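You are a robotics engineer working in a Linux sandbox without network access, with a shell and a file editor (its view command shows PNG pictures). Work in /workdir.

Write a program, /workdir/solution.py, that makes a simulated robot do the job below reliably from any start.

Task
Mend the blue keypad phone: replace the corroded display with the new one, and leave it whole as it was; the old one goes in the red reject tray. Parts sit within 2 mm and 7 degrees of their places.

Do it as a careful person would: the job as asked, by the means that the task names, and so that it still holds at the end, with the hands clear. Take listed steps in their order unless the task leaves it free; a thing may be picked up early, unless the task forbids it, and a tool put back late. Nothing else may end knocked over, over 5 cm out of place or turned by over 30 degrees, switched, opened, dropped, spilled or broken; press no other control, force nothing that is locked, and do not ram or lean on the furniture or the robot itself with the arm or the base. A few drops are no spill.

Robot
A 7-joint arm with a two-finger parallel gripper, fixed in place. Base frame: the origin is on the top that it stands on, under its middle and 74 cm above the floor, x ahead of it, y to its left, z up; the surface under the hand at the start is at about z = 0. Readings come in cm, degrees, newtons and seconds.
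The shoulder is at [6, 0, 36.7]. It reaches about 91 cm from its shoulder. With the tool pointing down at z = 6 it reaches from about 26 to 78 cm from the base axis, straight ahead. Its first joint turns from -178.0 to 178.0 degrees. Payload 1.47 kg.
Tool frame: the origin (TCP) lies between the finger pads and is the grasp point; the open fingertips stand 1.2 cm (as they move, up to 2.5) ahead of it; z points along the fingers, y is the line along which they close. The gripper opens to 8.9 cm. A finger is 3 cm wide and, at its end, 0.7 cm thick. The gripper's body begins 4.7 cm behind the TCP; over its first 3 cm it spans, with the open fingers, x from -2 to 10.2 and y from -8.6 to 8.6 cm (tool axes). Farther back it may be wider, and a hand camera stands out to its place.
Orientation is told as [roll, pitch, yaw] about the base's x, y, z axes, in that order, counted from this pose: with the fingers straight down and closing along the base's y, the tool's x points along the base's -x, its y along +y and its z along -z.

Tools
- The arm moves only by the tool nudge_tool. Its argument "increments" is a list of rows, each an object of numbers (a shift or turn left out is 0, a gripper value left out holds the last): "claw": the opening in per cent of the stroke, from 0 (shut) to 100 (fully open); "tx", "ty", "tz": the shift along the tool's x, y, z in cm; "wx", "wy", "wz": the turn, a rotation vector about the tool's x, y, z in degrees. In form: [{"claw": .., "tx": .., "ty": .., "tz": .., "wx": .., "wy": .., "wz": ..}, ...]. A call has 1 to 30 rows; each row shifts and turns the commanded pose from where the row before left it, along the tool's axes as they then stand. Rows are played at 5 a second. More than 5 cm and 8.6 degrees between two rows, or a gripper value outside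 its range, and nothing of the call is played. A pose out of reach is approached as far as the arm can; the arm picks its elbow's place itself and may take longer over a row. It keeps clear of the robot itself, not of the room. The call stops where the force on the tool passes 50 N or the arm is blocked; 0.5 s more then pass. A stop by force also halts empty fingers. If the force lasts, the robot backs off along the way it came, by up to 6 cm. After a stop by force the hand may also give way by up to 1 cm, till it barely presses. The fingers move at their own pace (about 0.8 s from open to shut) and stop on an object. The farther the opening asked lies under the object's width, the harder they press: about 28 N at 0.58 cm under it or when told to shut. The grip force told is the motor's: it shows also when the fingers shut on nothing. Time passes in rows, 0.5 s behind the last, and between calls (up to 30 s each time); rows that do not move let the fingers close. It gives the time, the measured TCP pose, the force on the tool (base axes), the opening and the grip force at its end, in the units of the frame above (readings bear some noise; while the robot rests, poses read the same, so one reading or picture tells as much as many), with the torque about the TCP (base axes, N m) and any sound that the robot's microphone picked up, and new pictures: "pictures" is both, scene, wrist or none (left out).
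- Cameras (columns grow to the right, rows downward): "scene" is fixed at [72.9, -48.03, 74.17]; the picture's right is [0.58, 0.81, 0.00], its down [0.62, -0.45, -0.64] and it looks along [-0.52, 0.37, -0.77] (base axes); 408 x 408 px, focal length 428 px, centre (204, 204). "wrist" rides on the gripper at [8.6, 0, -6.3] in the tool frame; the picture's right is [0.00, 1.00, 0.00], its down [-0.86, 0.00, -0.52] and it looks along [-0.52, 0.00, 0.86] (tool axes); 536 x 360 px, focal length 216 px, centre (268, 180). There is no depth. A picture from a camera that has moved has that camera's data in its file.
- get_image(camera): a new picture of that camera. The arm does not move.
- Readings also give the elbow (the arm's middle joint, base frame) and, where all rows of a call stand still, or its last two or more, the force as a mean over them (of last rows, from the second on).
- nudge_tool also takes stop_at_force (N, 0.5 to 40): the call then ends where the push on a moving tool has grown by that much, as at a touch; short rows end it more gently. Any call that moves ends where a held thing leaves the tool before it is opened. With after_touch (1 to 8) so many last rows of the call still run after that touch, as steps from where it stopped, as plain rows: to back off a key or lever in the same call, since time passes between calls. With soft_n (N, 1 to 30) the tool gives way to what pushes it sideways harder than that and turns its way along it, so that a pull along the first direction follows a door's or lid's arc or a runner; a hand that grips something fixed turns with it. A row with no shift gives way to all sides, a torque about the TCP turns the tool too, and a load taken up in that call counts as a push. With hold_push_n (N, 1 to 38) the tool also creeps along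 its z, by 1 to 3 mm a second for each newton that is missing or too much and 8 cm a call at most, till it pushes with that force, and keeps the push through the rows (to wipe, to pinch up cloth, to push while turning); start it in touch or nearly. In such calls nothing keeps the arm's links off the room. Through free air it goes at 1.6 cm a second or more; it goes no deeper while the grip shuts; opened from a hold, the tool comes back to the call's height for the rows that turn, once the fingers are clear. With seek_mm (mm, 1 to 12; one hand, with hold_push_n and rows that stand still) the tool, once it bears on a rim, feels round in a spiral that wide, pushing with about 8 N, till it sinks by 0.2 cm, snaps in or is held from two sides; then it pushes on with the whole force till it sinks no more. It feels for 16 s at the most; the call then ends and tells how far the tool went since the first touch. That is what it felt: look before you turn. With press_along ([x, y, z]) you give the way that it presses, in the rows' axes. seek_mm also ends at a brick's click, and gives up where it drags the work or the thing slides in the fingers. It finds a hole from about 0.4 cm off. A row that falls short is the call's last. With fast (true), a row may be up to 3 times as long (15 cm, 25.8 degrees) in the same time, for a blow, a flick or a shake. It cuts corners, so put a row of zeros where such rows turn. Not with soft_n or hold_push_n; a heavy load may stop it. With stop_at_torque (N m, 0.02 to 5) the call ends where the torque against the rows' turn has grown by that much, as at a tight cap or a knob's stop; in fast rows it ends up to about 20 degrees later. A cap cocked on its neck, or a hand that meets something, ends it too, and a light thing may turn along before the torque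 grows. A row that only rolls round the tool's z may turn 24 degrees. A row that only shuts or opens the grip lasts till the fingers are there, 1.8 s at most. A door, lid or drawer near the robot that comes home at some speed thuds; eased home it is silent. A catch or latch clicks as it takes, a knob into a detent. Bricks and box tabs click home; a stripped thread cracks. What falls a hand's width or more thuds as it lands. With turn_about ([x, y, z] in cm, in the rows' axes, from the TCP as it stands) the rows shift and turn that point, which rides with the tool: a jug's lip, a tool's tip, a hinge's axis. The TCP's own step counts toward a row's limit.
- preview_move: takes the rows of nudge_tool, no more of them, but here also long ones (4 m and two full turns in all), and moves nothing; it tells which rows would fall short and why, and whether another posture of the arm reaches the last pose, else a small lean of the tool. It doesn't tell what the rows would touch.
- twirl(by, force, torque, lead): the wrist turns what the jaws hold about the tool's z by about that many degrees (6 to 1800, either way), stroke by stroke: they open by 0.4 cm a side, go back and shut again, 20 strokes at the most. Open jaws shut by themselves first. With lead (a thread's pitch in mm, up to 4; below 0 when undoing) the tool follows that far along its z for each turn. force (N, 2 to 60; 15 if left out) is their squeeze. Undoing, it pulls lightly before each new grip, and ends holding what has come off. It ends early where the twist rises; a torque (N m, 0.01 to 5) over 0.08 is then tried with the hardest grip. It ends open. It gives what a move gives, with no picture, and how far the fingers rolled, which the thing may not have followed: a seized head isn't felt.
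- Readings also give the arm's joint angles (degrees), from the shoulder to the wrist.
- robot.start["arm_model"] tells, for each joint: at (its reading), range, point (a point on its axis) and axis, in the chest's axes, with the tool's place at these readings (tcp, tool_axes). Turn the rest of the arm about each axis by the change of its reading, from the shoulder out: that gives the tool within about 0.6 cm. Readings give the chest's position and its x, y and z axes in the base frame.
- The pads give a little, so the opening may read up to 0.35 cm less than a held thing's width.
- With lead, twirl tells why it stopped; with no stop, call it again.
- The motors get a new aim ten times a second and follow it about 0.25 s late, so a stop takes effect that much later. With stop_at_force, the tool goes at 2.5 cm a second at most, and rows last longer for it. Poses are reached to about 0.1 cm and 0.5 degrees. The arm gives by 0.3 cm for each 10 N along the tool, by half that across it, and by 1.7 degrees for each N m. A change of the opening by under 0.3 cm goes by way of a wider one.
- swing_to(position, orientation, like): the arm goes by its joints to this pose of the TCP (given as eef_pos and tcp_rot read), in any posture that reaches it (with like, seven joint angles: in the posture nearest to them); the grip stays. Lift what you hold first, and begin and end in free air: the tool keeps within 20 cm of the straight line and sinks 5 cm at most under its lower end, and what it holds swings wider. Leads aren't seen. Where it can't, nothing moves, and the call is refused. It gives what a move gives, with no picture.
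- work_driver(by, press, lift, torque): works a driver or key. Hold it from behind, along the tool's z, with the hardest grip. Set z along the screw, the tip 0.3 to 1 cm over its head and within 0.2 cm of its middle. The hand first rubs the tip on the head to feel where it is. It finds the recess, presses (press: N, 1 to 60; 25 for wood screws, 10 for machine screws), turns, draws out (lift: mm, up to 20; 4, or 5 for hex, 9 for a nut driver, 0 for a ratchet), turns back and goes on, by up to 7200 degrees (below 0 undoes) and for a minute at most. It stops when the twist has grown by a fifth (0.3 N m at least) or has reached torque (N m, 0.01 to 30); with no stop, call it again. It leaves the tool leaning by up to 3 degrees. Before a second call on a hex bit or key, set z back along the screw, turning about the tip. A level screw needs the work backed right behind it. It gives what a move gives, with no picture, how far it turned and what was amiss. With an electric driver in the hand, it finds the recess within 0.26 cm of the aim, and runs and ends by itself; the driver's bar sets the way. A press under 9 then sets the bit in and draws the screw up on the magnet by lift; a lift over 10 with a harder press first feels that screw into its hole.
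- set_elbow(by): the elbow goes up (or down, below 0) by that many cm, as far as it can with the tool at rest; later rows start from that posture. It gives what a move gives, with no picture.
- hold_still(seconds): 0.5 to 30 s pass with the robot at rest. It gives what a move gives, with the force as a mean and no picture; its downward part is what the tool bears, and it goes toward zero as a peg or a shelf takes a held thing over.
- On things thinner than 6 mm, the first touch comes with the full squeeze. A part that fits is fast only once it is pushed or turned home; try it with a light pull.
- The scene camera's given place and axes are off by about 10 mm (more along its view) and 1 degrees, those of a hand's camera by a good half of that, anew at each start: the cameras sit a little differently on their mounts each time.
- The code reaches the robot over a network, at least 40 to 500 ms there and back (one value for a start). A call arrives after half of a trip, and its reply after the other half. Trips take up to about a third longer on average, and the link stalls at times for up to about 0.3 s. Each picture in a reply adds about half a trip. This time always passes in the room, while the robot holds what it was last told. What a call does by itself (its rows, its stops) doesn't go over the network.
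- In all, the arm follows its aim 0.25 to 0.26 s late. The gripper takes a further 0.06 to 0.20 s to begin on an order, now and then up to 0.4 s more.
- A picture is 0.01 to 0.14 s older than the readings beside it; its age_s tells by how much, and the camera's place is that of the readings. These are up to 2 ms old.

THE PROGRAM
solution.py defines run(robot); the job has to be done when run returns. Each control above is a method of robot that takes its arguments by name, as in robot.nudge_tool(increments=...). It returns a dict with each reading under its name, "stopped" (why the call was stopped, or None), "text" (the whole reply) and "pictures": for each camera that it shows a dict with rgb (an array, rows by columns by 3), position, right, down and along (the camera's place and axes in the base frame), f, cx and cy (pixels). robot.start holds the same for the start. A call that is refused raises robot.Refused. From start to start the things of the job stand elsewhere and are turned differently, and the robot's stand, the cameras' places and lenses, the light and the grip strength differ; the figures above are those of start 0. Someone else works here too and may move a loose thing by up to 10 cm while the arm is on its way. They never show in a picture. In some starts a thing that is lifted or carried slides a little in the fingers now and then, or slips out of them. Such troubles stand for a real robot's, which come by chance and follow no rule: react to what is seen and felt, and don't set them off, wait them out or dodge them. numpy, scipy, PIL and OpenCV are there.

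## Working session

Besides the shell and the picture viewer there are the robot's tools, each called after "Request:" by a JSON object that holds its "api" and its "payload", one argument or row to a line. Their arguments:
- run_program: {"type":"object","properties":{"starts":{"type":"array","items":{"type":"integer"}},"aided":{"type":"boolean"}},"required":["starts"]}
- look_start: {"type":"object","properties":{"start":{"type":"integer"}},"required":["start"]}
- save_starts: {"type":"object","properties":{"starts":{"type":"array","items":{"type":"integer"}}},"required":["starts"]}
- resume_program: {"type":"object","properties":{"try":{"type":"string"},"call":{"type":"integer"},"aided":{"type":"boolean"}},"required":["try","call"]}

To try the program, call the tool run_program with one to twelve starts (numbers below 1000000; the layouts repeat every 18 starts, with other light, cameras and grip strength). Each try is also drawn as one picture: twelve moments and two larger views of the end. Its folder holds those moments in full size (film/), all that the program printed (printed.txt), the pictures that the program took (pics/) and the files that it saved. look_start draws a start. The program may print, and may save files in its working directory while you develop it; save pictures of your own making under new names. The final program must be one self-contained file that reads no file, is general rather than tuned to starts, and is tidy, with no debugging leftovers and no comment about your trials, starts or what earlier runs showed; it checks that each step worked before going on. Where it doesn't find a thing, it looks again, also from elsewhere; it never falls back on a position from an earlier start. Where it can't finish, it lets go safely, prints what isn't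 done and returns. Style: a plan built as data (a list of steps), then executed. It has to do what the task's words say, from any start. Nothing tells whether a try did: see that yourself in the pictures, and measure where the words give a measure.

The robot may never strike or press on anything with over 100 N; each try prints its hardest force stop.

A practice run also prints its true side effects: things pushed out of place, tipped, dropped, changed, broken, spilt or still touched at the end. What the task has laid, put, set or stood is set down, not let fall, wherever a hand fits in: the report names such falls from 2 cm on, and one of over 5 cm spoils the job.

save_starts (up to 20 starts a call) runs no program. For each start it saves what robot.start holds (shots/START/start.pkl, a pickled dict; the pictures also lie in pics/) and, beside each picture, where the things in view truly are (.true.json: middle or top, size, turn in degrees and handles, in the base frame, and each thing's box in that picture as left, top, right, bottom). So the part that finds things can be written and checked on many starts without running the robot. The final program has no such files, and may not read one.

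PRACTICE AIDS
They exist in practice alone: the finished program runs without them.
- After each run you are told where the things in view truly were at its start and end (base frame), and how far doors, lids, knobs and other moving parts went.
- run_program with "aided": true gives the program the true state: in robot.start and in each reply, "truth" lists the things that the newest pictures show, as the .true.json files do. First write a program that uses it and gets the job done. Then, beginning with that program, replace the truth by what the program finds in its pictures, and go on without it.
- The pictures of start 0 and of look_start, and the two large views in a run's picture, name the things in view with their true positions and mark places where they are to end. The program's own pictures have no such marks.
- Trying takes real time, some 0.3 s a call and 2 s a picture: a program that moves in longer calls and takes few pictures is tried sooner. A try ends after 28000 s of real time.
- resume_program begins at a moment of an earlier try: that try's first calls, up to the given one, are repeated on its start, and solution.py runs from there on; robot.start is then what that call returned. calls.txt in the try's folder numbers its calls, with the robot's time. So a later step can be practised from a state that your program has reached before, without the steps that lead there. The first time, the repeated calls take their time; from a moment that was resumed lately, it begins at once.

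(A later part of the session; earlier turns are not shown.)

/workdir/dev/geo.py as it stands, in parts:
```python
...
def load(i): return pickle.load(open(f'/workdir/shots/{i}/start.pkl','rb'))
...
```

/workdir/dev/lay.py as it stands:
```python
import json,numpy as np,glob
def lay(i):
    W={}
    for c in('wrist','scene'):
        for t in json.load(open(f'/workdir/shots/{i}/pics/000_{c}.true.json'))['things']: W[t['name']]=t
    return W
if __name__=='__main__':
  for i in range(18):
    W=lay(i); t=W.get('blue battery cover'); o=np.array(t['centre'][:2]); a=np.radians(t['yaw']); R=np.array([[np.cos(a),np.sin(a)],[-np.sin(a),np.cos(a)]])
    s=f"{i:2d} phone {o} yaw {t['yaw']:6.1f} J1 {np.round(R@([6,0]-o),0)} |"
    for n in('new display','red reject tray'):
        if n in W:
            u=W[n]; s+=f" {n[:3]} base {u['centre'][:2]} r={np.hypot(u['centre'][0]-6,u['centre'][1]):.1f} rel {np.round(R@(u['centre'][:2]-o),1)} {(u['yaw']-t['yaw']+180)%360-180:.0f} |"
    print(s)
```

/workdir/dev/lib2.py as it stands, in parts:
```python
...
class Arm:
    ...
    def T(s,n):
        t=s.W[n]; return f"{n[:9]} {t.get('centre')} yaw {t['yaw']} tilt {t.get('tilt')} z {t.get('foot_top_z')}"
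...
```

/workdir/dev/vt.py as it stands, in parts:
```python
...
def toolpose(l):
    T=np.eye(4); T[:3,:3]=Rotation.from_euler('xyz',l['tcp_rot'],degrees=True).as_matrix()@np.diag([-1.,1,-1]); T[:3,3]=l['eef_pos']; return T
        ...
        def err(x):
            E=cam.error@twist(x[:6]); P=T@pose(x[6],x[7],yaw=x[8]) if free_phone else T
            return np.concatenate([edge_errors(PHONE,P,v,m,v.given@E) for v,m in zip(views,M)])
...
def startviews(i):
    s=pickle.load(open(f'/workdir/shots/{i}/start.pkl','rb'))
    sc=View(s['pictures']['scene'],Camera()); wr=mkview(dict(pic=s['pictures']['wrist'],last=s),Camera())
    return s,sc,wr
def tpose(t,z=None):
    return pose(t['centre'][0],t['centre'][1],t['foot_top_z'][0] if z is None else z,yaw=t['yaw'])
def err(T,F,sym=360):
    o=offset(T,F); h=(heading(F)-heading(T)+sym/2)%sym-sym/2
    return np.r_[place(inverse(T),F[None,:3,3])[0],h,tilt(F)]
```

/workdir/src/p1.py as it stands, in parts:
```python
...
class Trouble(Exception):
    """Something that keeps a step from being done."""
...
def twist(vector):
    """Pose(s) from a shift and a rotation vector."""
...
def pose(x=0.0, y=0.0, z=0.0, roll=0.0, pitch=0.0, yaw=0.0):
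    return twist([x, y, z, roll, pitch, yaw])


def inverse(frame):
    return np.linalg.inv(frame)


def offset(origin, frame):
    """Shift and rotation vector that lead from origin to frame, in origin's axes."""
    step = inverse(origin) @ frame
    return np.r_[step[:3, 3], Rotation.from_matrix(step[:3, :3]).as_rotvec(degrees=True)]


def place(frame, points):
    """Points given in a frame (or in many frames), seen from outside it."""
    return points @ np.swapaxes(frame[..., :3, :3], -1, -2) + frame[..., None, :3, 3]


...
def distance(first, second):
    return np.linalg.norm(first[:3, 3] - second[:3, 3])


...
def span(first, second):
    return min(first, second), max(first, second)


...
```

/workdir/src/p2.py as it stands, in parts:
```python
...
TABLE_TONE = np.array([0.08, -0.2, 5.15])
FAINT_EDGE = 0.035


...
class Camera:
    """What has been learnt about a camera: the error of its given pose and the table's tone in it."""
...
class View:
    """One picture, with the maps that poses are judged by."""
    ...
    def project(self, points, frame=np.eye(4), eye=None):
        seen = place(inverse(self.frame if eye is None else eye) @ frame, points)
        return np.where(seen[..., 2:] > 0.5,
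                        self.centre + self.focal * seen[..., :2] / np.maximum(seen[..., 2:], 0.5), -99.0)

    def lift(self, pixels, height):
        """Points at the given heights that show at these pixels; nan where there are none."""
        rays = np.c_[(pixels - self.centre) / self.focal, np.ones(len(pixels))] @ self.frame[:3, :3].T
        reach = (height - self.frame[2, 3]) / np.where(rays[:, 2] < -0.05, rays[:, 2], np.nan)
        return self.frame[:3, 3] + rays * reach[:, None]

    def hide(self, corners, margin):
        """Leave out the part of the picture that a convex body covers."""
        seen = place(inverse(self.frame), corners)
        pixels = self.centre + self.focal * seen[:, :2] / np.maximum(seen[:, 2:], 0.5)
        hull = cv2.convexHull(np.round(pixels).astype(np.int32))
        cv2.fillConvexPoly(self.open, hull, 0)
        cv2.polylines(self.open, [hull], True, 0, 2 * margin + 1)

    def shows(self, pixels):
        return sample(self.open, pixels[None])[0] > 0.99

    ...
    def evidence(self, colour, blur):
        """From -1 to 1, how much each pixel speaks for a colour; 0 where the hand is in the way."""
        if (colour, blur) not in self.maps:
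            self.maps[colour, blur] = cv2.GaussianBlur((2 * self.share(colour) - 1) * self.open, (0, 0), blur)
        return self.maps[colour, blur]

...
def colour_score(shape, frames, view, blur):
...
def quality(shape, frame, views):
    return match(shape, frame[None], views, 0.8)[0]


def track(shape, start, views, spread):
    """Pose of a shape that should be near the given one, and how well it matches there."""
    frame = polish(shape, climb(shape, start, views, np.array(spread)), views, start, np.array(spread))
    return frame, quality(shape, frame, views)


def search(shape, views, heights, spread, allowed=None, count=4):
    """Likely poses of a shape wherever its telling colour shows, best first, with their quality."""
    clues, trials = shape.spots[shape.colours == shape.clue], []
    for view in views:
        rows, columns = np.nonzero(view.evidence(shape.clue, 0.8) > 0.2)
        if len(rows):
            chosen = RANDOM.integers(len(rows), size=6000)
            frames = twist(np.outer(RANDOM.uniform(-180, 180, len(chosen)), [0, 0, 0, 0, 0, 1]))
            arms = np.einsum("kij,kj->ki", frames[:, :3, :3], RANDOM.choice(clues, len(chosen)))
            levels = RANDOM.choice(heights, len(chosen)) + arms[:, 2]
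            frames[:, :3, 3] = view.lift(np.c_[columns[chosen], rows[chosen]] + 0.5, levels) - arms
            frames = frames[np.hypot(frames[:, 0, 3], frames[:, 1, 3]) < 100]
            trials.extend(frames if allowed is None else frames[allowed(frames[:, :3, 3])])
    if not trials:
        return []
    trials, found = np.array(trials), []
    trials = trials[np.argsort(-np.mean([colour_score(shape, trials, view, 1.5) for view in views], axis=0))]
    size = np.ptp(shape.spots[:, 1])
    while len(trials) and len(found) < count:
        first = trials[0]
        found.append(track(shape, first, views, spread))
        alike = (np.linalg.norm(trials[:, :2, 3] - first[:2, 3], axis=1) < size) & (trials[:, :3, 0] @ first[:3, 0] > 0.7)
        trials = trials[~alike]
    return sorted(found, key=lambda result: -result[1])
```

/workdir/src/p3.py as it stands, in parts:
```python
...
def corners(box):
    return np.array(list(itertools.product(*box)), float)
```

```bash
cd /workdir; python - <<'E'
s=open('src/p2.py').read()
a=s.index('def search(')
s=s[:a]+'''def guesses(shape, view, heights, count=4000):
    """Level poses, turned at random, that put the shape's telling colour where the view has it."""
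    _, blobs = cv2.connectedComponents((view.evidence(shape.clue, 0.8) > 0.2).astype(np.uint8))
    rows, columns = np.nonzero(blobs)
    if not len(rows):
        return np.zeros((0, 4, 4))
    odds = np.bincount(blobs.ravel())[blobs[rows, columns]] ** -0.5
    chosen = RANDOM.choice(len(rows), count, p=odds / odds.sum())
    frames = twist(np.outer(RANDOM.uniform(-180, 180, count), [0, 0, 0, 0, 0, 1]))
    arms = np.einsum("kij,kj->ki", frames[:, :3, :3], RANDOM.choice(shape.spots[shape.colours == shape.clue], count))
    levels = RANDOM.choice(heights, count) + arms[:, 2]
    frames[:, :3, 3] = view.lift(np.c_[columns[chosen], rows[chosen]] + 0.5, levels) - arms
    return frames[np.hypot(frames[:, 0, 3], frames[:, 1, 3]) < REACH]


def search(shape, view, heights, spread, count=3):
    """Likely poses of a shape anywhere in a view, best first, each with its quality."""
    trials, found = guesses(shape, view, heights), []
    if not len(trials):
        return found
    trials = trials[np.argsort(-colour_score(shape, trials, view, 2.0))[:150]].repeat(12, axis=0)
    trials = trials @ twist(RANDOM.normal(size=(len(trials), 6)) * spread)
    trials = trials[np.argsort(-colour_score(shape, trials, view, 1.5))]
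    while len(trials) and len(found) < count:
        first = trials[0]
        found.append(track(shape, first, [view], spread))
        near = np.linalg.norm(trials[:, :2, 3] - first[:2, 3], axis=1) < np.ptp(shape.spots[:, 1])
        trials = trials[~near | (trials[:, :3, 0] @ first[:3, 0] < 0.7)]
    return sorted(found, key=lambda result: -result[1])
'''
s=s.replace('FAINT_EDGE = 0.035','FAINT_EDGE = 0.035\nREACH = 85')
open('src/p2.py','w').write(s)
E
cat > dev/t5.py <<'E'
exec(open('/workdir/dev/vt.py').read())
def lpose(t): return tpose(t,0)@pose(y=-9.65)
def show(tag,sh,v,h,sp,T,sym=360):
    r=search(sh,v,h,sp)
    vis=v.shows(v.project(sh.spots,T)).mean()
    print(tag,'vis %.1f trueq %.2f :'%(vis,quality(sh,T,[v])),' | '.join('%.2f %s'%(q,np.round(err(T,F,sym),1)) for F,q in r))
for i in map(int,sys.argv[1:]):
    s,sc,wr=startviews(i); W=lay(i); P=tpose(W['blue battery cover'],0)
    for nm,v in(('scene',sc),('wrist',wr)):
        if 'leaflet' in W:
            if nm=='scene' and i in(3,10,15): show(f'{i} {nm} leaf',LEAFLET,v,[0],(1.5,1,.1,.5,.1,5),lpose(W['leaflet']))
            v.hide(place(lpose(W['leaflet'])@pose(roll=61),corners(((-21,21),(0,30),(-8,0)))),2); v.maps={}
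        if 'red reject tray' in W: show(f'{i} {nm} tray',TRAY,v,[0],(1,1,.05,.3,.3,8),tpose(W['red reject tray']),180)
        if 'new display' in W: show(f'{i} {nm} new ',NEW_DISPLAY,v,[1.3],(.5,.5,.05,.3,.3,10),tpose(W['new display']))
E
python dev/t5.py $(seq 0 17)
```

```text
0 scene tray vis 1.0 trueq 0.67 : 1.02 [ 0.7 -1.   0.   1.9  0.6] | 1.02 [ 0.6 -1.  -0.   2.   0.5] | 1.01 [ 0.7 -1.1 -0.  -3.5  0.1]
0 scene new  vis 1.0 trueq 0.33 : 0.75 [-1.2 -0.1 -0.  -0.5  0.5] | 0.65 [-1.2 -0.8  0.  17.9  0.1]
0 wrist tray vis 0.4 trueq 0.48 : 0.85 [-1.2 -0.4  0.  -0.   0.5] | 0.85 [-1.2 -0.4  0.1 -0.1  0.4] | 0.57 [ 0.6 -1.5  0.  76.   0.6]
0 wrist new  vis 1.0 trueq 0.13 : 
1 scene new  vis 1.0 trueq 0.26 : 0.88 [ 1.8 -0.7  0.1  0.3  0.5] | 0.88 [ 1.9 -0.7  0.   2.4  0.4] | 0.88 [ 1.9 -0.6  0.  -1.3  0.2]
1 wrist new  vis 0.0 trueq 0.00 : 
2 scene tray vis 1.0 trueq 0.81 : 1.19 [-1.1  0.2  0.   0.9  0.7] | 1.19 [-1.1  0.2 -0.   1.2  0. ] | 0.82 [ -1.4   0.   -0.  -21.2   0.4]
2 scene new  vis 1.0 trueq 0.01 : 0.80 [-1.5  0.9  0.  -1.7  0.3] | 0.77 [-1.4  0.9 -0.1  5.4  0.3]
2 wrist tray vis 1.0 trueq 0.98 : 1.18 [ 1.5  0.3  0.  -0.5  0.6] | 1.16 [ 1.5  0.3 -0.   1.2  0.3] | 1.15 [ 1.5  0.3 -0.   0.1  0.5]
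2 wrist new  vis 1.0 trueq 0.31 : 0.90 [ 0.5  0.4 -0.2 -0.4  0.6] | 0.89 [0.4 0.5 0.1 4.2 0.7] | 0.82 [  0.4   0.9  -0.  -10.7   0.6]
3 scene leaf vis 1.0 trueq 0.16 : 0.52 [ 2.1  2.2  0.  -1.9  0.3] | 0.41 [-18.2   5.8   0.1 -13.1   0. ] | 0.37 [ -21.4    9.2   -0.3 -170.7    0. ]
3 scene tray vis 1.0 trueq 0.98 : 1.18 [0.5 0.9 0.1 1.4 0.4] | 1.18 [0.5 0.9 0.  1.2 0.2] | 1.17 [0.5 0.9 0.  2.7 0.5]
3 scene new  vis 1.0 trueq 0.12 : 
3 wrist tray vis 1.0 trueq 0.91 : 1.23 [-1.1  0.3 -0.1  0.3  0.4] | 1.22 [-1.1  0.4  0.  -0.2  0.3] | 0.85 [-1.5  0.5 -0.1 58.6  0.1]
3 wrist new  vis 1.0 trueq 0.48 : 0.88 [-0.4 -0.1 -0.   0.5  0.5] | 0.87 [-0.5 -0.   0.1  2.1  0.2] | 0.75 [ -0.5   0.4   0.  -15.    0.2]
4 scene new  vis 1.0 trueq 0.30 : 0.53 [  0.1   0.9   0.  162.7   0.1] | 0.49 [   0.3    1.3   -0.1 -177.8    0.2] | 0.43 [ -0.5   0.1  -0.  139.    0.5]
4 wrist new  vis 0.0 trueq 0.00 : 
5 scene tray vis 1.0 trueq 0.96 : 1.24 [ 0.3  0.9  0.  -0.9  0.5] | 1.24 [ 0.3  0.9 -0.  -0.9  0.4] | 1.23 [ 0.3  0.9 -0.  -1.7  0.3]
5 scene new  vis 1.0 trueq 0.25 : 0.68 [-0.8  0.3  0.  -0.7  0.5] | 0.43 [ 0.3 -2.  -0.  55.6  0.3]
5 wrist tray vis 1.0 trueq 1.10 : 1.23 [-0.1 -0.6 -0.1  0.3  0.6] | 1.23 [ 0.  -0.5  0.  -0.3  1. ] | 1.13 [-0.2 -0.4  0.1 -9.5  0.5]
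5 wrist new  vis 0.0 trueq 0.00 : 0.58 [-20.6 -13.6   0.   -0.4   0.7] | 0.54 [-20.5 -13.2  -0.  -24.9   0.4] | 0.42 [-20.  -13.3   0.   28.5   0.3]
6 scene tray vis 1.0 trueq 0.92 : 1.14 [ 0.6  2.  -0.2  1.5  0.2] | 1.14 [ 0.6  1.9 -0.1  0.6  0.5] | 0.96 [-0.9  3.4 -0.1 89.9  0.6]
6 scene new  vis 0.8 trueq 0.50 : 
6 wrist tray vis 1.0 trueq 1.12 : 1.14 [ 0.1  0.1 -0.   0.7  0.7] | 1.14 [ 0.1  0.1 -0.  -0.8  0.1] | 1.14 [ 0.1  0.1 -0.  -0.4  0.6]
6 wrist new  vis 1.0 trueq 0.79 : 0.90 [-0.1  0.5  0.   0.3  0.7] | 0.81 [-0.1  0.   0.1 13.   0.5]
7 scene tray vis 1.0 trueq 0.75 : 1.18 [ 2.2  0.4 -0.   0.4  0.5] | 1.18 [ 2.2  0.4 -0.   0.5  0.3] | 1.17 [2.2 0.5 0.  1.  0.4]
7 scene new  vis 1.0 trueq 0.12 : 
7 wrist tray vis 1.0 trueq 1.01 : 1.23 [-0.   0.5 -0.1  0.1  0.1] | 1.23 [-0.   0.6 -0.1  0.3  0.8] | 1.23 [-0.   0.5 -0.1 -0.4  0.4]
7 wrist new  vis 1.0 trueq 0.35 : 0.94 [ 1.   0.1 -0.1 -0.5  0.6] | 0.94 [1.  0.1 0.  0.8 0.2] | 0.84 [  1.    0.4  -0.  -10.4   0.6]
8 scene tray vis 1.0 trueq 0.56 : 1.15 [-0.7  1.8 -0.1  0.4  0.1] | 1.15 [-0.7  1.8 -0.   0.1  0.2] | 1.10 [-0.8  1.5 -0.  -5.4  0.8]
8 scene new  vis 1.0 trueq 0.25 : 0.77 [-0.6  1.8  0.1 -2.6  0.4] | 0.77 [-0.6  2.  -0.   0.9  0.3] | 0.47 [-0.2  0.4 -0.  55.7  0.4]
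8 wrist tray vis 1.0 trueq 1.21 : 1.18 [-0.1 -0.1  0.   0.9  0.2] | 1.15 [-0.1 -0.1 -0.  -0.5  0.1] | 0.77 [ 0.5  0.6  0.  35.   0.5]
8 wrist new  vis 1.0 trueq 0.67 : 0.79 [-0.3 -0.2  0.  -0.6  0.2] | 0.77 [-0.2 -0.1 -0.  -6.   0.7] | 0.64 [-0.1 -0.5  0.1 20.9  0.3]
9 scene tray vis 1.0 trueq 0.56 : 0.92 [ 1.3 -1.  -0.   0.7  0.2] | 0.92 [ 1.3 -1.  -0.   0.7  0.3] | 0.72 [ -0.2  -2.6  -0.1 -88.5   0.4]
9 scene new  vis 1.0 trueq 0.23 : 0.72 [ 1.5 -1.  -0.  10.7  0.7] | 0.70 [ 1.4 -0.3  0.1 -2.8  0.1]
9 wrist tray vis 1.0 trueq 0.87 : 1.07 [-0.3 -0.8 -0.   0.6  0.3] | 1.06 [-0.3 -0.8 -0.   1.   0.6] | 0.83 [-0.3 -0.9 -0.1 23.8  0.4]
9 wrist new  vis 0.0 trueq 0.00 : 
10 scene leaf vis 1.0 trueq 0.21 : 0.29 [ -4.6 -23.7   0.1  36.1   0.2] | 0.27 [-10.9 -22.5  -0.   37.4   0.2] | 0.19 [  0.6 -26.1  -0.   59.3   0.7]
10 scene tray vis 1.0 trueq 0.58 : 1.25 [-1.  -1.  -0.   0.8  0.4] | 1.25 [-1.  -1.  -0.   0.5  0.1] | 1.24 [-1.  -1.  -0.1  2.4  0.2]
10 scene new  vis 1.0 trueq -0.05 : 
10 wrist tray vis 1.0 trueq 0.96 : 1.25 [-0.8  0.4 -0.   0.6  0.1] | 1.24 [-0.7  0.4  0.   0.6  0.3] | 1.14 [-0.8  0.6 -0.  -4.3  0.4]
10 wrist new  vis 0.0 trueq 0.00 : 
11 scene tray vis 1.0 trueq 0.35 : 1.11 [ 1.3 -2.1 -0.   0.5  0.8] | 1.10 [ 1.3 -2.1  0.   0.   0.2] | 0.98 [ 1.3 -2.   0.1 -7.2  0.4]
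11 scene new  vis 1.0 trueq -0.07 : 0.85 [-1.7 -1.2 -0.   1.2  0.5] | 0.78 [-1.7 -1.8  0.1 15.9  0.4]
11 wrist tray vis 1.0 trueq 0.75 : 1.09 [ 1.3  0.6 -0.1 -4.5  0.4] | 1.09 [ 1.3  0.8  0.  -0.2  0.4] | 1.07 [ 1.3  0.8  0.1 -0.7  0.5]
11 wrist new  vis 1.0 trueq 0.55 : 
12 scene tray vis 1.0 trueq 0.78 : 1.24 [ 1.1  0.8  0.  -0.8  0.2] | 1.24 [ 1.1  0.8  0.  -0.6  0.2] | 1.24 [ 1.2  0.8 -0.1  1.9  0.4]
12 scene new  vis 1.0 trueq 0.32 : 
12 wrist tray vis 1.0 trueq 1.15 : 1.19 [-0.4 -0.  -0.1 -0.5  0.3] | 1.19 [-0.3 -0.1  0.  -0.   0.7] | 1.18 [-0.4 -0.1 -0.  -0.1  0.4]
12 wrist new  vis 0.0 trueq 0.00 : 
13 scene new  vis 1.0 trueq 0.09 : 
13 wrist new  vis 1.0 trueq 0.28 : 0.85 [ 0.9 -2.  -0.   2.9  0.3] | 0.84 [ 0.9 -1.9 -0.  -0.5  0.3] | 0.83 [ 0.9 -2.  -0.1 -2.7  0.4]
14 scene tray vis 1.0 trueq 0.69 : 1.19 [-1.9  0.2 -0.1 -0.5  0.3] | 1.18 [-2.   0.1  0.  -0.2  0.1] | 1.18 [-2.   0.2 -0.  -0.   0.2]
14 scene new  vis 1.0 trueq 0.18 : 0.75 [-1.1  0.1 -0.  -7.   0.3] | 0.75 [-1.1  0.  -0.   1.2  0.5] | 0.50 [-0.9 -1.4  0.  46.6  0.1]
14 wrist tray vis 1.0 trueq 1.19 : 1.21 [-0.2 -0.1 -0.  -0.7  0.1] | 1.19 [-0.3 -0.1 -0.  -3.1  0.5] | 1.18 [ 0.1 -0.   0.1 -0.7  0.5]
14 wrist new  vis 1.0 trueq 0.78 : 0.90 [-0.2 -0.1  0.   0.3  0.3] | 0.89 [-0.2 -0.1  0.1 -0.3  0.3] | 0.75 [-0.1 -0.5 -0.  16.   0.2]
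15 scene leaf vis 1.0 trueq 0.09 : 0.28 [ 11.8  22.1  -0.1 -73.8   0. ] | 0.26 [  15.3   26.2   -0.  -105.7    0.1] | 0.23 [  30.3   21.3    0.1 -155.3    0.3]
15 scene tray vis 1.0 trueq 0.75 : 1.18 [-1.4 -0.2 -0.  -2.6  0.3] | 1.18 [-1.4 -0.2 -0.  -2.4  0.3] | 1.17 [-1.5 -0.2 -0.   0.3  0.5]
15 scene new  vis 1.0 trueq -0.18 : 0.54 [-1.6 -1.4 -0.  -2.2  0.2] | 0.40 [-1.6 -1.7  0.  16.8  0.4]
15 wrist tray vis 1.0 trueq 1.12 : 1.20 [-0.5  0.2  0.  -0.6  0.5] | 1.20 [-0.6  0.2  0.  -0.6  0.5] | 0.91 [-0.2 -0.   0.  17.6  0.1]
15 wrist new  vis 0.1 trueq 0.50 : 
16 scene tray vis 1.0 trueq 0.63 : 1.09 [ 0.7 -1.2  0.  -0.1  0.4] | 1.09 [ 0.6 -1.1 -0.1 -0.5  0.3] | 1.02 [ 1.  -1.5 -0.   9.3  0.1]
16 scene new  vis 1.0 trueq 0.03 : 0.95 [ 1.8  0.3 -0.  -0.1  0.4] | 0.95 [ 1.8  0.4 -0.1 -1.   0.7] | 0.84 [ 1.9  0.1 -0.  11.   0.3]
16 wrist tray vis 0.0 trueq 0.00 : 
16 wrist new  vis 1.0 trueq 0.54 : 0.72 [-0.4  0.  -0.  -0.7  0.5] | 0.45 [-0.4 -1.1 -0.1 38.2  0.3]
17 scene new  vis 1.0 trueq 0.11 : 0.76 [-1.7  0.4 -0.   3.1  0.2] | 0.62 [ -1.6   0.9   0.  -20.8   0.3] | 0.58 [-1.7 -0.4  0.1 38.3  0.7]
17 wrist new  vis 1.0 trueq 0.19 : 0.86 [-0.9  0.8  0.   0.3  0.1] | 0.84 [-0.9  1.   0.  -7.   0.5] | 0.67 [-0.8  0.4  0.1 22.4  0.6]
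```

```bash
cd /workdir; cat > dev/t6.py <<'E'
exec(open('/workdir/dev/vt.py').read())
for i in range(18):
    s=pickle.load(open(f'/workdir/shots/{i}/start.pkl','rb')); W=lay(i); P=tpose(W['blue battery cover'],0); T=toolpose(s)
    print(i,'tcp',place(inverse(P),T[None,:3,3])[0].round(0),'cam',place(inverse(P)@T,np.array([[8.6,0,-6.3]]))[0].round(0),'r %.0f'%np.hypot(T[0,3]-6,T[1,3]),'rot',s['tcp_rot'],np.round(s['joint angles']),'elbow',place(inverse(P),np.array([s['elbow']]))[0].round(0), 'chest',s['chest position'])
E
python dev/t6.py
```

```text
0 tcp [ -5. -12.  25.] cam [-13. -12.  31.] r 33 rot [0.0, 0.0, 0.0] [-47. -22.   5. 152.   2.  50. 136.] elbow [-33.  15.  66.] chest [0.01, 0.01, 36.7]
1 tcp [-10. -29.  31.] cam [ -4. -22.  37.] r 41 rot [0.0, 0.0, 0.1] [-105.  -53.   70.  128.   50.   82.  124.] elbow [ 33. -31.  56.] chest [-0.0, -0.01, 36.7]
2 tcp [-3. 19. 35.] cam [ 3. 25. 41.] r 41 rot [0.0, 0.0, 0.0] [-105.  -13.    5.  127.    1.   66.   80.] elbow [ 21. -16.  66.] chest [-0.0, -0.01, 36.69]
3 tcp [ 4. 23. 29.] cam [10. 29. 36.] r 41 rot [0.0, 0.0, 0.0] [-116.   -9.    4.  133.    1.   56.   68.] elbow [ 20. -14.  66.] chest [0.01, -0.01, 36.72]
4 tcp [-10. -27.  31.] cam [ -2. -27.  37.] r 34 rot [0.0, 0.0, 0.0] [  57.  -27.  -24.  144.  -12.   62. -140.] elbow [22. -1. 65.] chest [-0.01, 0.01, 36.71]
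5 tcp [-19.  20.  30.] cam [-13.  26.  36.] r 52 rot [0.0, 0.0, 0.0] [-80.  11.  -5. 107.   1.  61.  94.] elbow [12. -8. 64.] chest [0.02, -0.02, 36.7]
6 tcp [-15. -11.  29.] cam [ -9. -17.  35.] r 37 rot [0.0, 0.0, 0.0] [  46.  -17.    7.  142.    2.   56. -128.] elbow [24. -6. 66.] chest [0.01, -0.0, 36.71]
7 tcp [-9. 13. 33.] cam [-3. 19. 40.] r 40 rot [0.0, 0.0, 0.0] [-92. -13.   5. 130.   1.  64.  92.] elbow [ 22. -16.  66.] chest [0.01, 0.01, 36.7]
8 tcp [-5. 11. 33.] cam [ 1. 17. 39.] r 36 rot [0.0, 0.0, 0.0] [-84. -21.   5. 137.   2.  64. 100.] elbow [ 29. -13.  66.] chest [-0.01, -0.02, 36.71]
9 tcp [-14. -24.  26.] cam [ -8. -30.  32.] r 47 rot [0.0, 0.0, 0.0] [  70.    4.    6.  124.   -0.   52. -104.] elbow [20. -4. 65.] chest [-0.01, -0.01, 36.69]
10 tcp [-5.  9. 34.] cam [ 1.  3. 41.] r 33 rot [0.0, 0.0, 0.0] [  58.  -32.  -26.  141.  -15.   70. -140.] elbow [37.  4. 64.] chest [-0.02, 0.01, 36.7]
11 tcp [  2. -10.  34.] cam [  2. -19.  40.] r 38 rot [0.0, 0.0, 0.0] [-106.  -18.    6.  133.    2.   65.   78.] elbow [-39.  -3.  66.] chest [0.02, 0.01, 36.69]
12 tcp [-17. -13.  30.] cam [-11.  -7.  36.] r 43 rot [0.0, 0.0, 0.0] [-45.  -6.   6. 128.   1.  58. 140.] elbow [ 23. -10.  67.] chest [0.02, -0.0, 36.7]
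13 tcp [ 6. 26. 34.] cam [12. 32. 41.] r 40 rot [0.0, 0.0, 0.0] [-109.  -13.    3.  128.    1.   65.   74.] elbow [ 26. -11.  66.] chest [0.01, 0.02, 36.7]
14 tcp [-12.  13.  26.] cam [-6. 19. 32.] r 46 rot [0.0, 0.0, 0.0] [-78.   4.  -2. 125.   0.  51. 100.] elbow [ 20. -10.  65.] chest [-0.0, 0.0, 36.7]
15 tcp [-6.  7. 30.] cam [ 1. 13. 36.] r 35 rot [0.0, 0.0, 0.0] [-78. -21.   5. 143.   2.  58. 106.] elbow [ 30. -12.  66.] chest [0.01, 0.01, 36.71]
16 tcp [ 8.  3. 32.] cam [-0.  3. 38.] r 39 rot [0.0, 0.0, 0.0] [  94.  -38.  -64.  130.  -36.   72. -132.] elbow [-23. -26.  61.] chest [-0.01, 0.02, 36.7]
17 tcp [ 4. 19. 31.] cam [12. 19. 37.] r 31 rot [0.0, 0.0, 0.0] [-56. -30.   6. 148.   3.  62. 127.] elbow [ 29. -14.  65.] chest [0.02, -0.01, 36.69]
```

```bash
cd /workdir; cat > src/p3.py <<'E'


# ---------------------------------------------------------------- the hand, its reach and its room

STROKE = 8.9
SHOULDER = np.array([6.0, 0.0, 36.7])
DOWN = pose(roll=180)
HAND = [((-2, 2), (-5.5, 5.5), (-7.7, -4.7)),       # palm
        ((-5.2, 3.8), (-5.2, 5.2), (-15, -7.7)),    # motor
        ((3.8, 10.6), (-1.6, 1.6), (-9.3, -5.5)),   # camera
        ((-5.5, 5.5), (-5.5, 5.5), (-31, -15))]     # wrist
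PEDESTAL = [((-13.3, 13.3), (-11.3, 21), (6.3, 10)), ((-8, 8), (-8, 8), (0, 6.3)), ((0, 12), (-6, 6), (10, 45))]
Boxes = namedtuple("Boxes", "centres axes halves")


def fingertip(width):
    """How far the fingertips stand ahead of the TCP at this opening."""
    return np.interp(width, [0, 2.67, 4.01, 4.87, 5.81, 7.1, STROKE], [2.43, 2.5, 2.42, 2.33, 2.15, 1.85, 1.22])


def fingers(width):
    tip, gap = fingertip(width), width / 2
    return [((-1.5, 1.5), span(side * gap, side * (gap + thickness)), (tip - back, tip - front))
            for side in (-1, 1) for thickness, front, back in ((0.7, 0, 1.2), (1.3, 1.2, 4.0), (4.0, 4.0, 9.0))]


def corners(extent):
    return np.array(list(itertools.product(*extent)), float)


def boxes(frames, extents, margin=0.0):
    """The boxes that these extents make in each of the frames."""
    frames, extents = np.reshape(frames, (-1, 4, 4)), np.asarray(extents, float)
    return Boxes(place(frames, extents.mean(axis=2)).reshape(-1, 3),
                 frames[:, :3, :3].repeat(len(extents), axis=0),
                 np.tile(np.ptp(extents, axis=2) / 2 + margin, (len(frames), 1)))


def collides(frames, extents, obstacles, margin=0.0):
    """For each frame, whether a box that rides on it meets an obstacle (separating axis test)."""
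    riders = boxes(frames, extents, margin)
    sizes = [np.einsum("kij,kj->ki", np.abs(group.axes), group.halves) for group in (riders, obstacles)]
    gaps = obstacles.centres - riders.centres[:, None]
    i, j = np.nonzero((np.abs(gaps) < sizes[0][:, None] + sizes[1]).all(axis=2))
    own, other = riders.axes[i].swapaxes(1, 2), obstacles.axes[j].swapaxes(1, 2)
    axes = np.concatenate([own, other, np.cross(own[:, :, None], other[:, None]).reshape(-1, 9, 3)], axis=1)
    depth = (np.abs(axes @ riders.axes[i]) @ riders.halves[i][..., None]
             + np.abs(axes @ obstacles.axes[j]) @ obstacles.halves[j][..., None]
             - np.abs(axes @ gaps[i, j][..., None]))
    hit = np.zeros(len(riders.centres), bool)
    hit[i[(depth > -1e-9).all(axis=(1, 2))]] = True
    return hit.reshape(-1, len(extents)).any(axis=1)


def in_reach(frames):
    """Whether the arm can fold enough for each tool pose, without its elbow sticking far out behind."""
    upper_arm, forearm, hand, wrist_offset = 29.8, 35.1, 24.7, 7.6
    axis = frames[:, :3, 2]
    wrist = frames[:, :3, 3] - hand * axis - SHOULDER
    aside = wrist - axis * (wrist * axis).sum(axis=1, keepdims=True)
    wrist -= wrist_offset * aside / np.linalg.norm(aside, axis=1, keepdims=True)
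    gap = np.linalg.norm(wrist, axis=1)
    bend = np.arccos(np.clip((upper_arm ** 2 + gap ** 2 - forearm ** 2) / (2 * upper_arm * gap), -1, 1))
    overhang = -upper_arm * np.cos(np.arcsin(wrist[:, 2] / gap) + bend)
    return (gap > 14.1) & (gap < 61) & (overhang < 12) & (np.abs(polar(frames)[:, 5]) < 168)


# ---------------------------------------------------------------- ways for the hand

def polar(frames):
    """Bearing, radius and height about the first joint, two leans, and the camera's turn from outward."""
    x, y = frames[..., 0, 3] - SHOULDER[0], frames[..., 1, 3] - SHOULDER[1]
    bearing = np.degrees(np.arctan2(y, x))[..., None]
    turns = Rotation.from_euler("z", -bearing, degrees=True) * Rotation.from_matrix((frames @ DOWN)[..., :3, :3])
    return np.concatenate([bearing, np.stack([np.hypot(x, y), frames[..., 2, 3]], axis=-1),
                           turns.as_euler("XYZ", degrees=True)], axis=-1)


def from_polar(stations):
    swing = Rotation.from_euler("z", stations[..., :1], degrees=True)
    points = swing.apply(stations[..., [1, 0, 2]] * [1, 0, 1]) + SHOULDER * [1, 1, 0]
    turns = swing * Rotation.from_euler("XYZ", stations[..., 3:], degrees=True)
    return twist(np.concatenate([points, turns.as_rotvec(degrees=True)], axis=-1)) @ DOWN


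def effort(first, second):
    """Length of the way between two polar stations, with four degrees counting as a centimetre."""
    change = second - first
    length = np.linalg.norm([np.radians(change[0]) * max(first[1], second[1]), change[1], change[2]])
    return max(length, np.linalg.norm(change[3:] + [0, 0, change[0]]) / 4)


def legs(stations):
    """Closely spaced poses from each polar station to the next."""
    return [from_polar(np.linspace(first, second, int(1.25 * effort(first, second)) + 2)[1:])
            for first, second in zip(stations, stations[1:]) if effort(first, second) > 0.01]


def routes(start, goal):
    """Ways from one pose to another: the direct one first, then higher and farther from the base."""
    first, last, ways = polar(start), polar(goal), {}
    for rise, radius in itertools.product((-50, 0, 0.7, 1.5, 3, 6, 12), (0, 20, 23, 27, 33)):
        level = max(first[2], last[2]) + rise
        out, back = (np.r_[end[0], max(end[1], radius), max(end[2], level), end[3:]] for end in (first, last))
        for turn in ([], [np.r_[out[:3], back[3:]]], [np.r_[back[:3], out[3:]]]):
            stations = np.array([first, out, *turn, back, last])
            ways[stations.tobytes()] = (sum(map(effort, stations, stations[1:])) + 3 * max(rise, 0), stations)
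    return (legs(stations) for _, stations in sorted(ways.values(), key=lambda way: way[0]))


def line(start, goal, step):
    """Evenly spaced poses on the straight line from start to goal."""
    change = offset(start, goal)
    count = int(max(np.linalg.norm(change[:3]) / step, np.linalg.norm(change[3:]) / 4)) + 1
    return start @ twist(np.outer(np.arange(1, count + 1) / count, change))


def thinned(start, frames, step, turn):
    """As few of the frames as keep every step and turn within these limits."""
    kept = [start]
    for frame, following in zip(frames, frames[1:]):
        change = offset(kept[-1], following)
        if np.linalg.norm(change[:3]) > step or np.linalg.norm(change[3:]) > turn:
            kept.append(frame)
    return kept[1:] + [frames[-1]]


# ---------------------------------------------------------------- the robot

class Slip(Trouble):
    """The held part has left the fingers."""


class Arm:
    """The robot's controls in terms of poses, with its latest readings."""

    def __init__(self, robot):
        self.robot = robot
        self.wrist, self.scene = Camera(), Camera()
        self.snaps = 0
        self.read(robot.start)

    def listen(self, reply):
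        self.snaps += any(row.startswith("heard") and "snap" in row for row in reply["text"].splitlines())
        return reply

    def read(self, reply):
        turn = Rotation.from_euler("xyz", reply["tcp_rot"], degrees=True).as_rotvec(degrees=True)
        self.pose = twist(np.r_[reply["eef_pos"], turn]) @ pose(pitch=180)
        self.width = reply["width"]
        self.listen(reply)

    def rows(self, frames):
        return [dict(zip(("tx", "ty", "tz", "wx", "wy", "wz"), map(float, offset(before, after))))
                for before, after in zip([self.pose, *frames], frames)]

    def play(self, rows, **options):
        """Play rows; tells whether they were stopped."""
        for first in range(0, len(rows), 30):
            reply = self.robot.nudge_tool(increments=rows[first:first + 30], **options)
            self.read(reply)
            if reply["stopped"]:
                if "left the tool" in reply["stopped"]:
                    raise Slip("the part slipped out of the fingers")
                return True
        return False

    def follow(self, frames):
        if self.play(self.rows(frames)) or distance(self.pose, frames[-1]) > 0.8:
            raise Trouble("the hand did not get where it was sent")

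    def move(self, goal, step=1.0):
        self.follow(line(self.pose, goal, step))

    def drive(self, way, step):
        """Follow the legs of a route, with a short rest at each corner so that it is not cut."""
        frames = [self.pose]
        for leg in way:
            frames += thinned(frames[-1], leg, step, 8) + [leg[-1]]
        if way:
            self.follow(frames[1:-1])

    def can_drive(self, way):
        frames = np.concatenate([self.pose[None], *way])
        for coarseness in (1, 1.5, 2.5, 4):
            sparse = thinned(self.pose, frames, 4 * coarseness, 15 * coarseness)
            if len(sparse) <= 30:
                return "would fall short" not in self.listen(self.robot.preview_move(increments=self.rows(sparse)))
        return False

    def feel(self, goal, direction, beyond, force=2.5):
        """Go to a pose and a little beyond, slowly at the end, until a touch; tells whether one came."""
        near, far = (pose(*(length * np.asarray(direction))) @ goal for length in (-0.5, beyond))
        if (near[:3, 3] - self.pose[:3, 3]) @ direction > 0:
            frames = [*line(self.pose, near, 0.45), *line(near, far, 0.1)]
        else:
            frames = line(self.pose, far, 0.1)
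        return self.play(self.rows(frames), stop_at_force=force)

    def set_opening(self, width):
        self.play([{"claw": float(np.clip(100 * width / STROKE, 0, 100))}] * 2)

    def view(self, picture):
        """A picture of the wrist camera, with the fingers left out."""
        view = View(picture, self.wrist)
        for extent in fingers(self.width):
            view.hide(place(self.pose, corners(extent)), 4)
        return view

    def look(self):
        return self.view(self.listen(self.robot.get_image(camera="wrist"))["pictures"]["wrist"])

    def look_from_afar(self):
        return View(self.listen(self.robot.get_image(camera="scene"))["pictures"]["scene"], self.scene)
E
cat runs/022_start16/calls.txt | head -8 | cut -c1-200; python - <<'E'
import pickle,glob
d=pickle.load(open('/workdir/runs/022_start16/10_up.pkl','rb')); print(d['last']['text'])
E
grep -h -o "stopped[^\[]*" runs/0{06,07,08,09}_start0/printed.txt | sed 's/[0-9.]\+/N/g' | sort | uniq -c | sort -rn | head
```

```text
1 6.4 s nudge_tool
2 6.4 s get_image
3 10.6 s nudge_tool
4 10.7 s get_image
5 12.5 s nudge_tool
6 12.6 s get_image
7 14.6 s nudge_tool
8 14.6 s get_image
t: 35.2
eef_pos: [35.03, 10.02, 6.8]
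tcp_rot: [0.1, -0.2, 179.9]
contact_force: [-0.1, -0.9, 0.2]
wrist_torque: [-0.02, -0.02, -0.04]
width: 5.59
finger_force: 14.9
joint angles: [33.2, 11.7, -10.5, 160.6, 14.4, 8.4, 8.7]
elbow: [15.66, 5.19, 64.44]
joints allow a turn about the tool's z of: [210.0, -250.0]
chest position: [-0.01, 0.02, 36.7]
chest axes: [[1.0, 0.0, 0.0], [0.0, 1.0, 0.0], [0.0, 0.0, 1.0]]
heard: pop
     14 stopped in row N: the force on the tool changed by as much a 
      5 stopped in row N: the held thing left the tool; the commande 
      3 stopped in row N: the force on the tool changed by as much  
```

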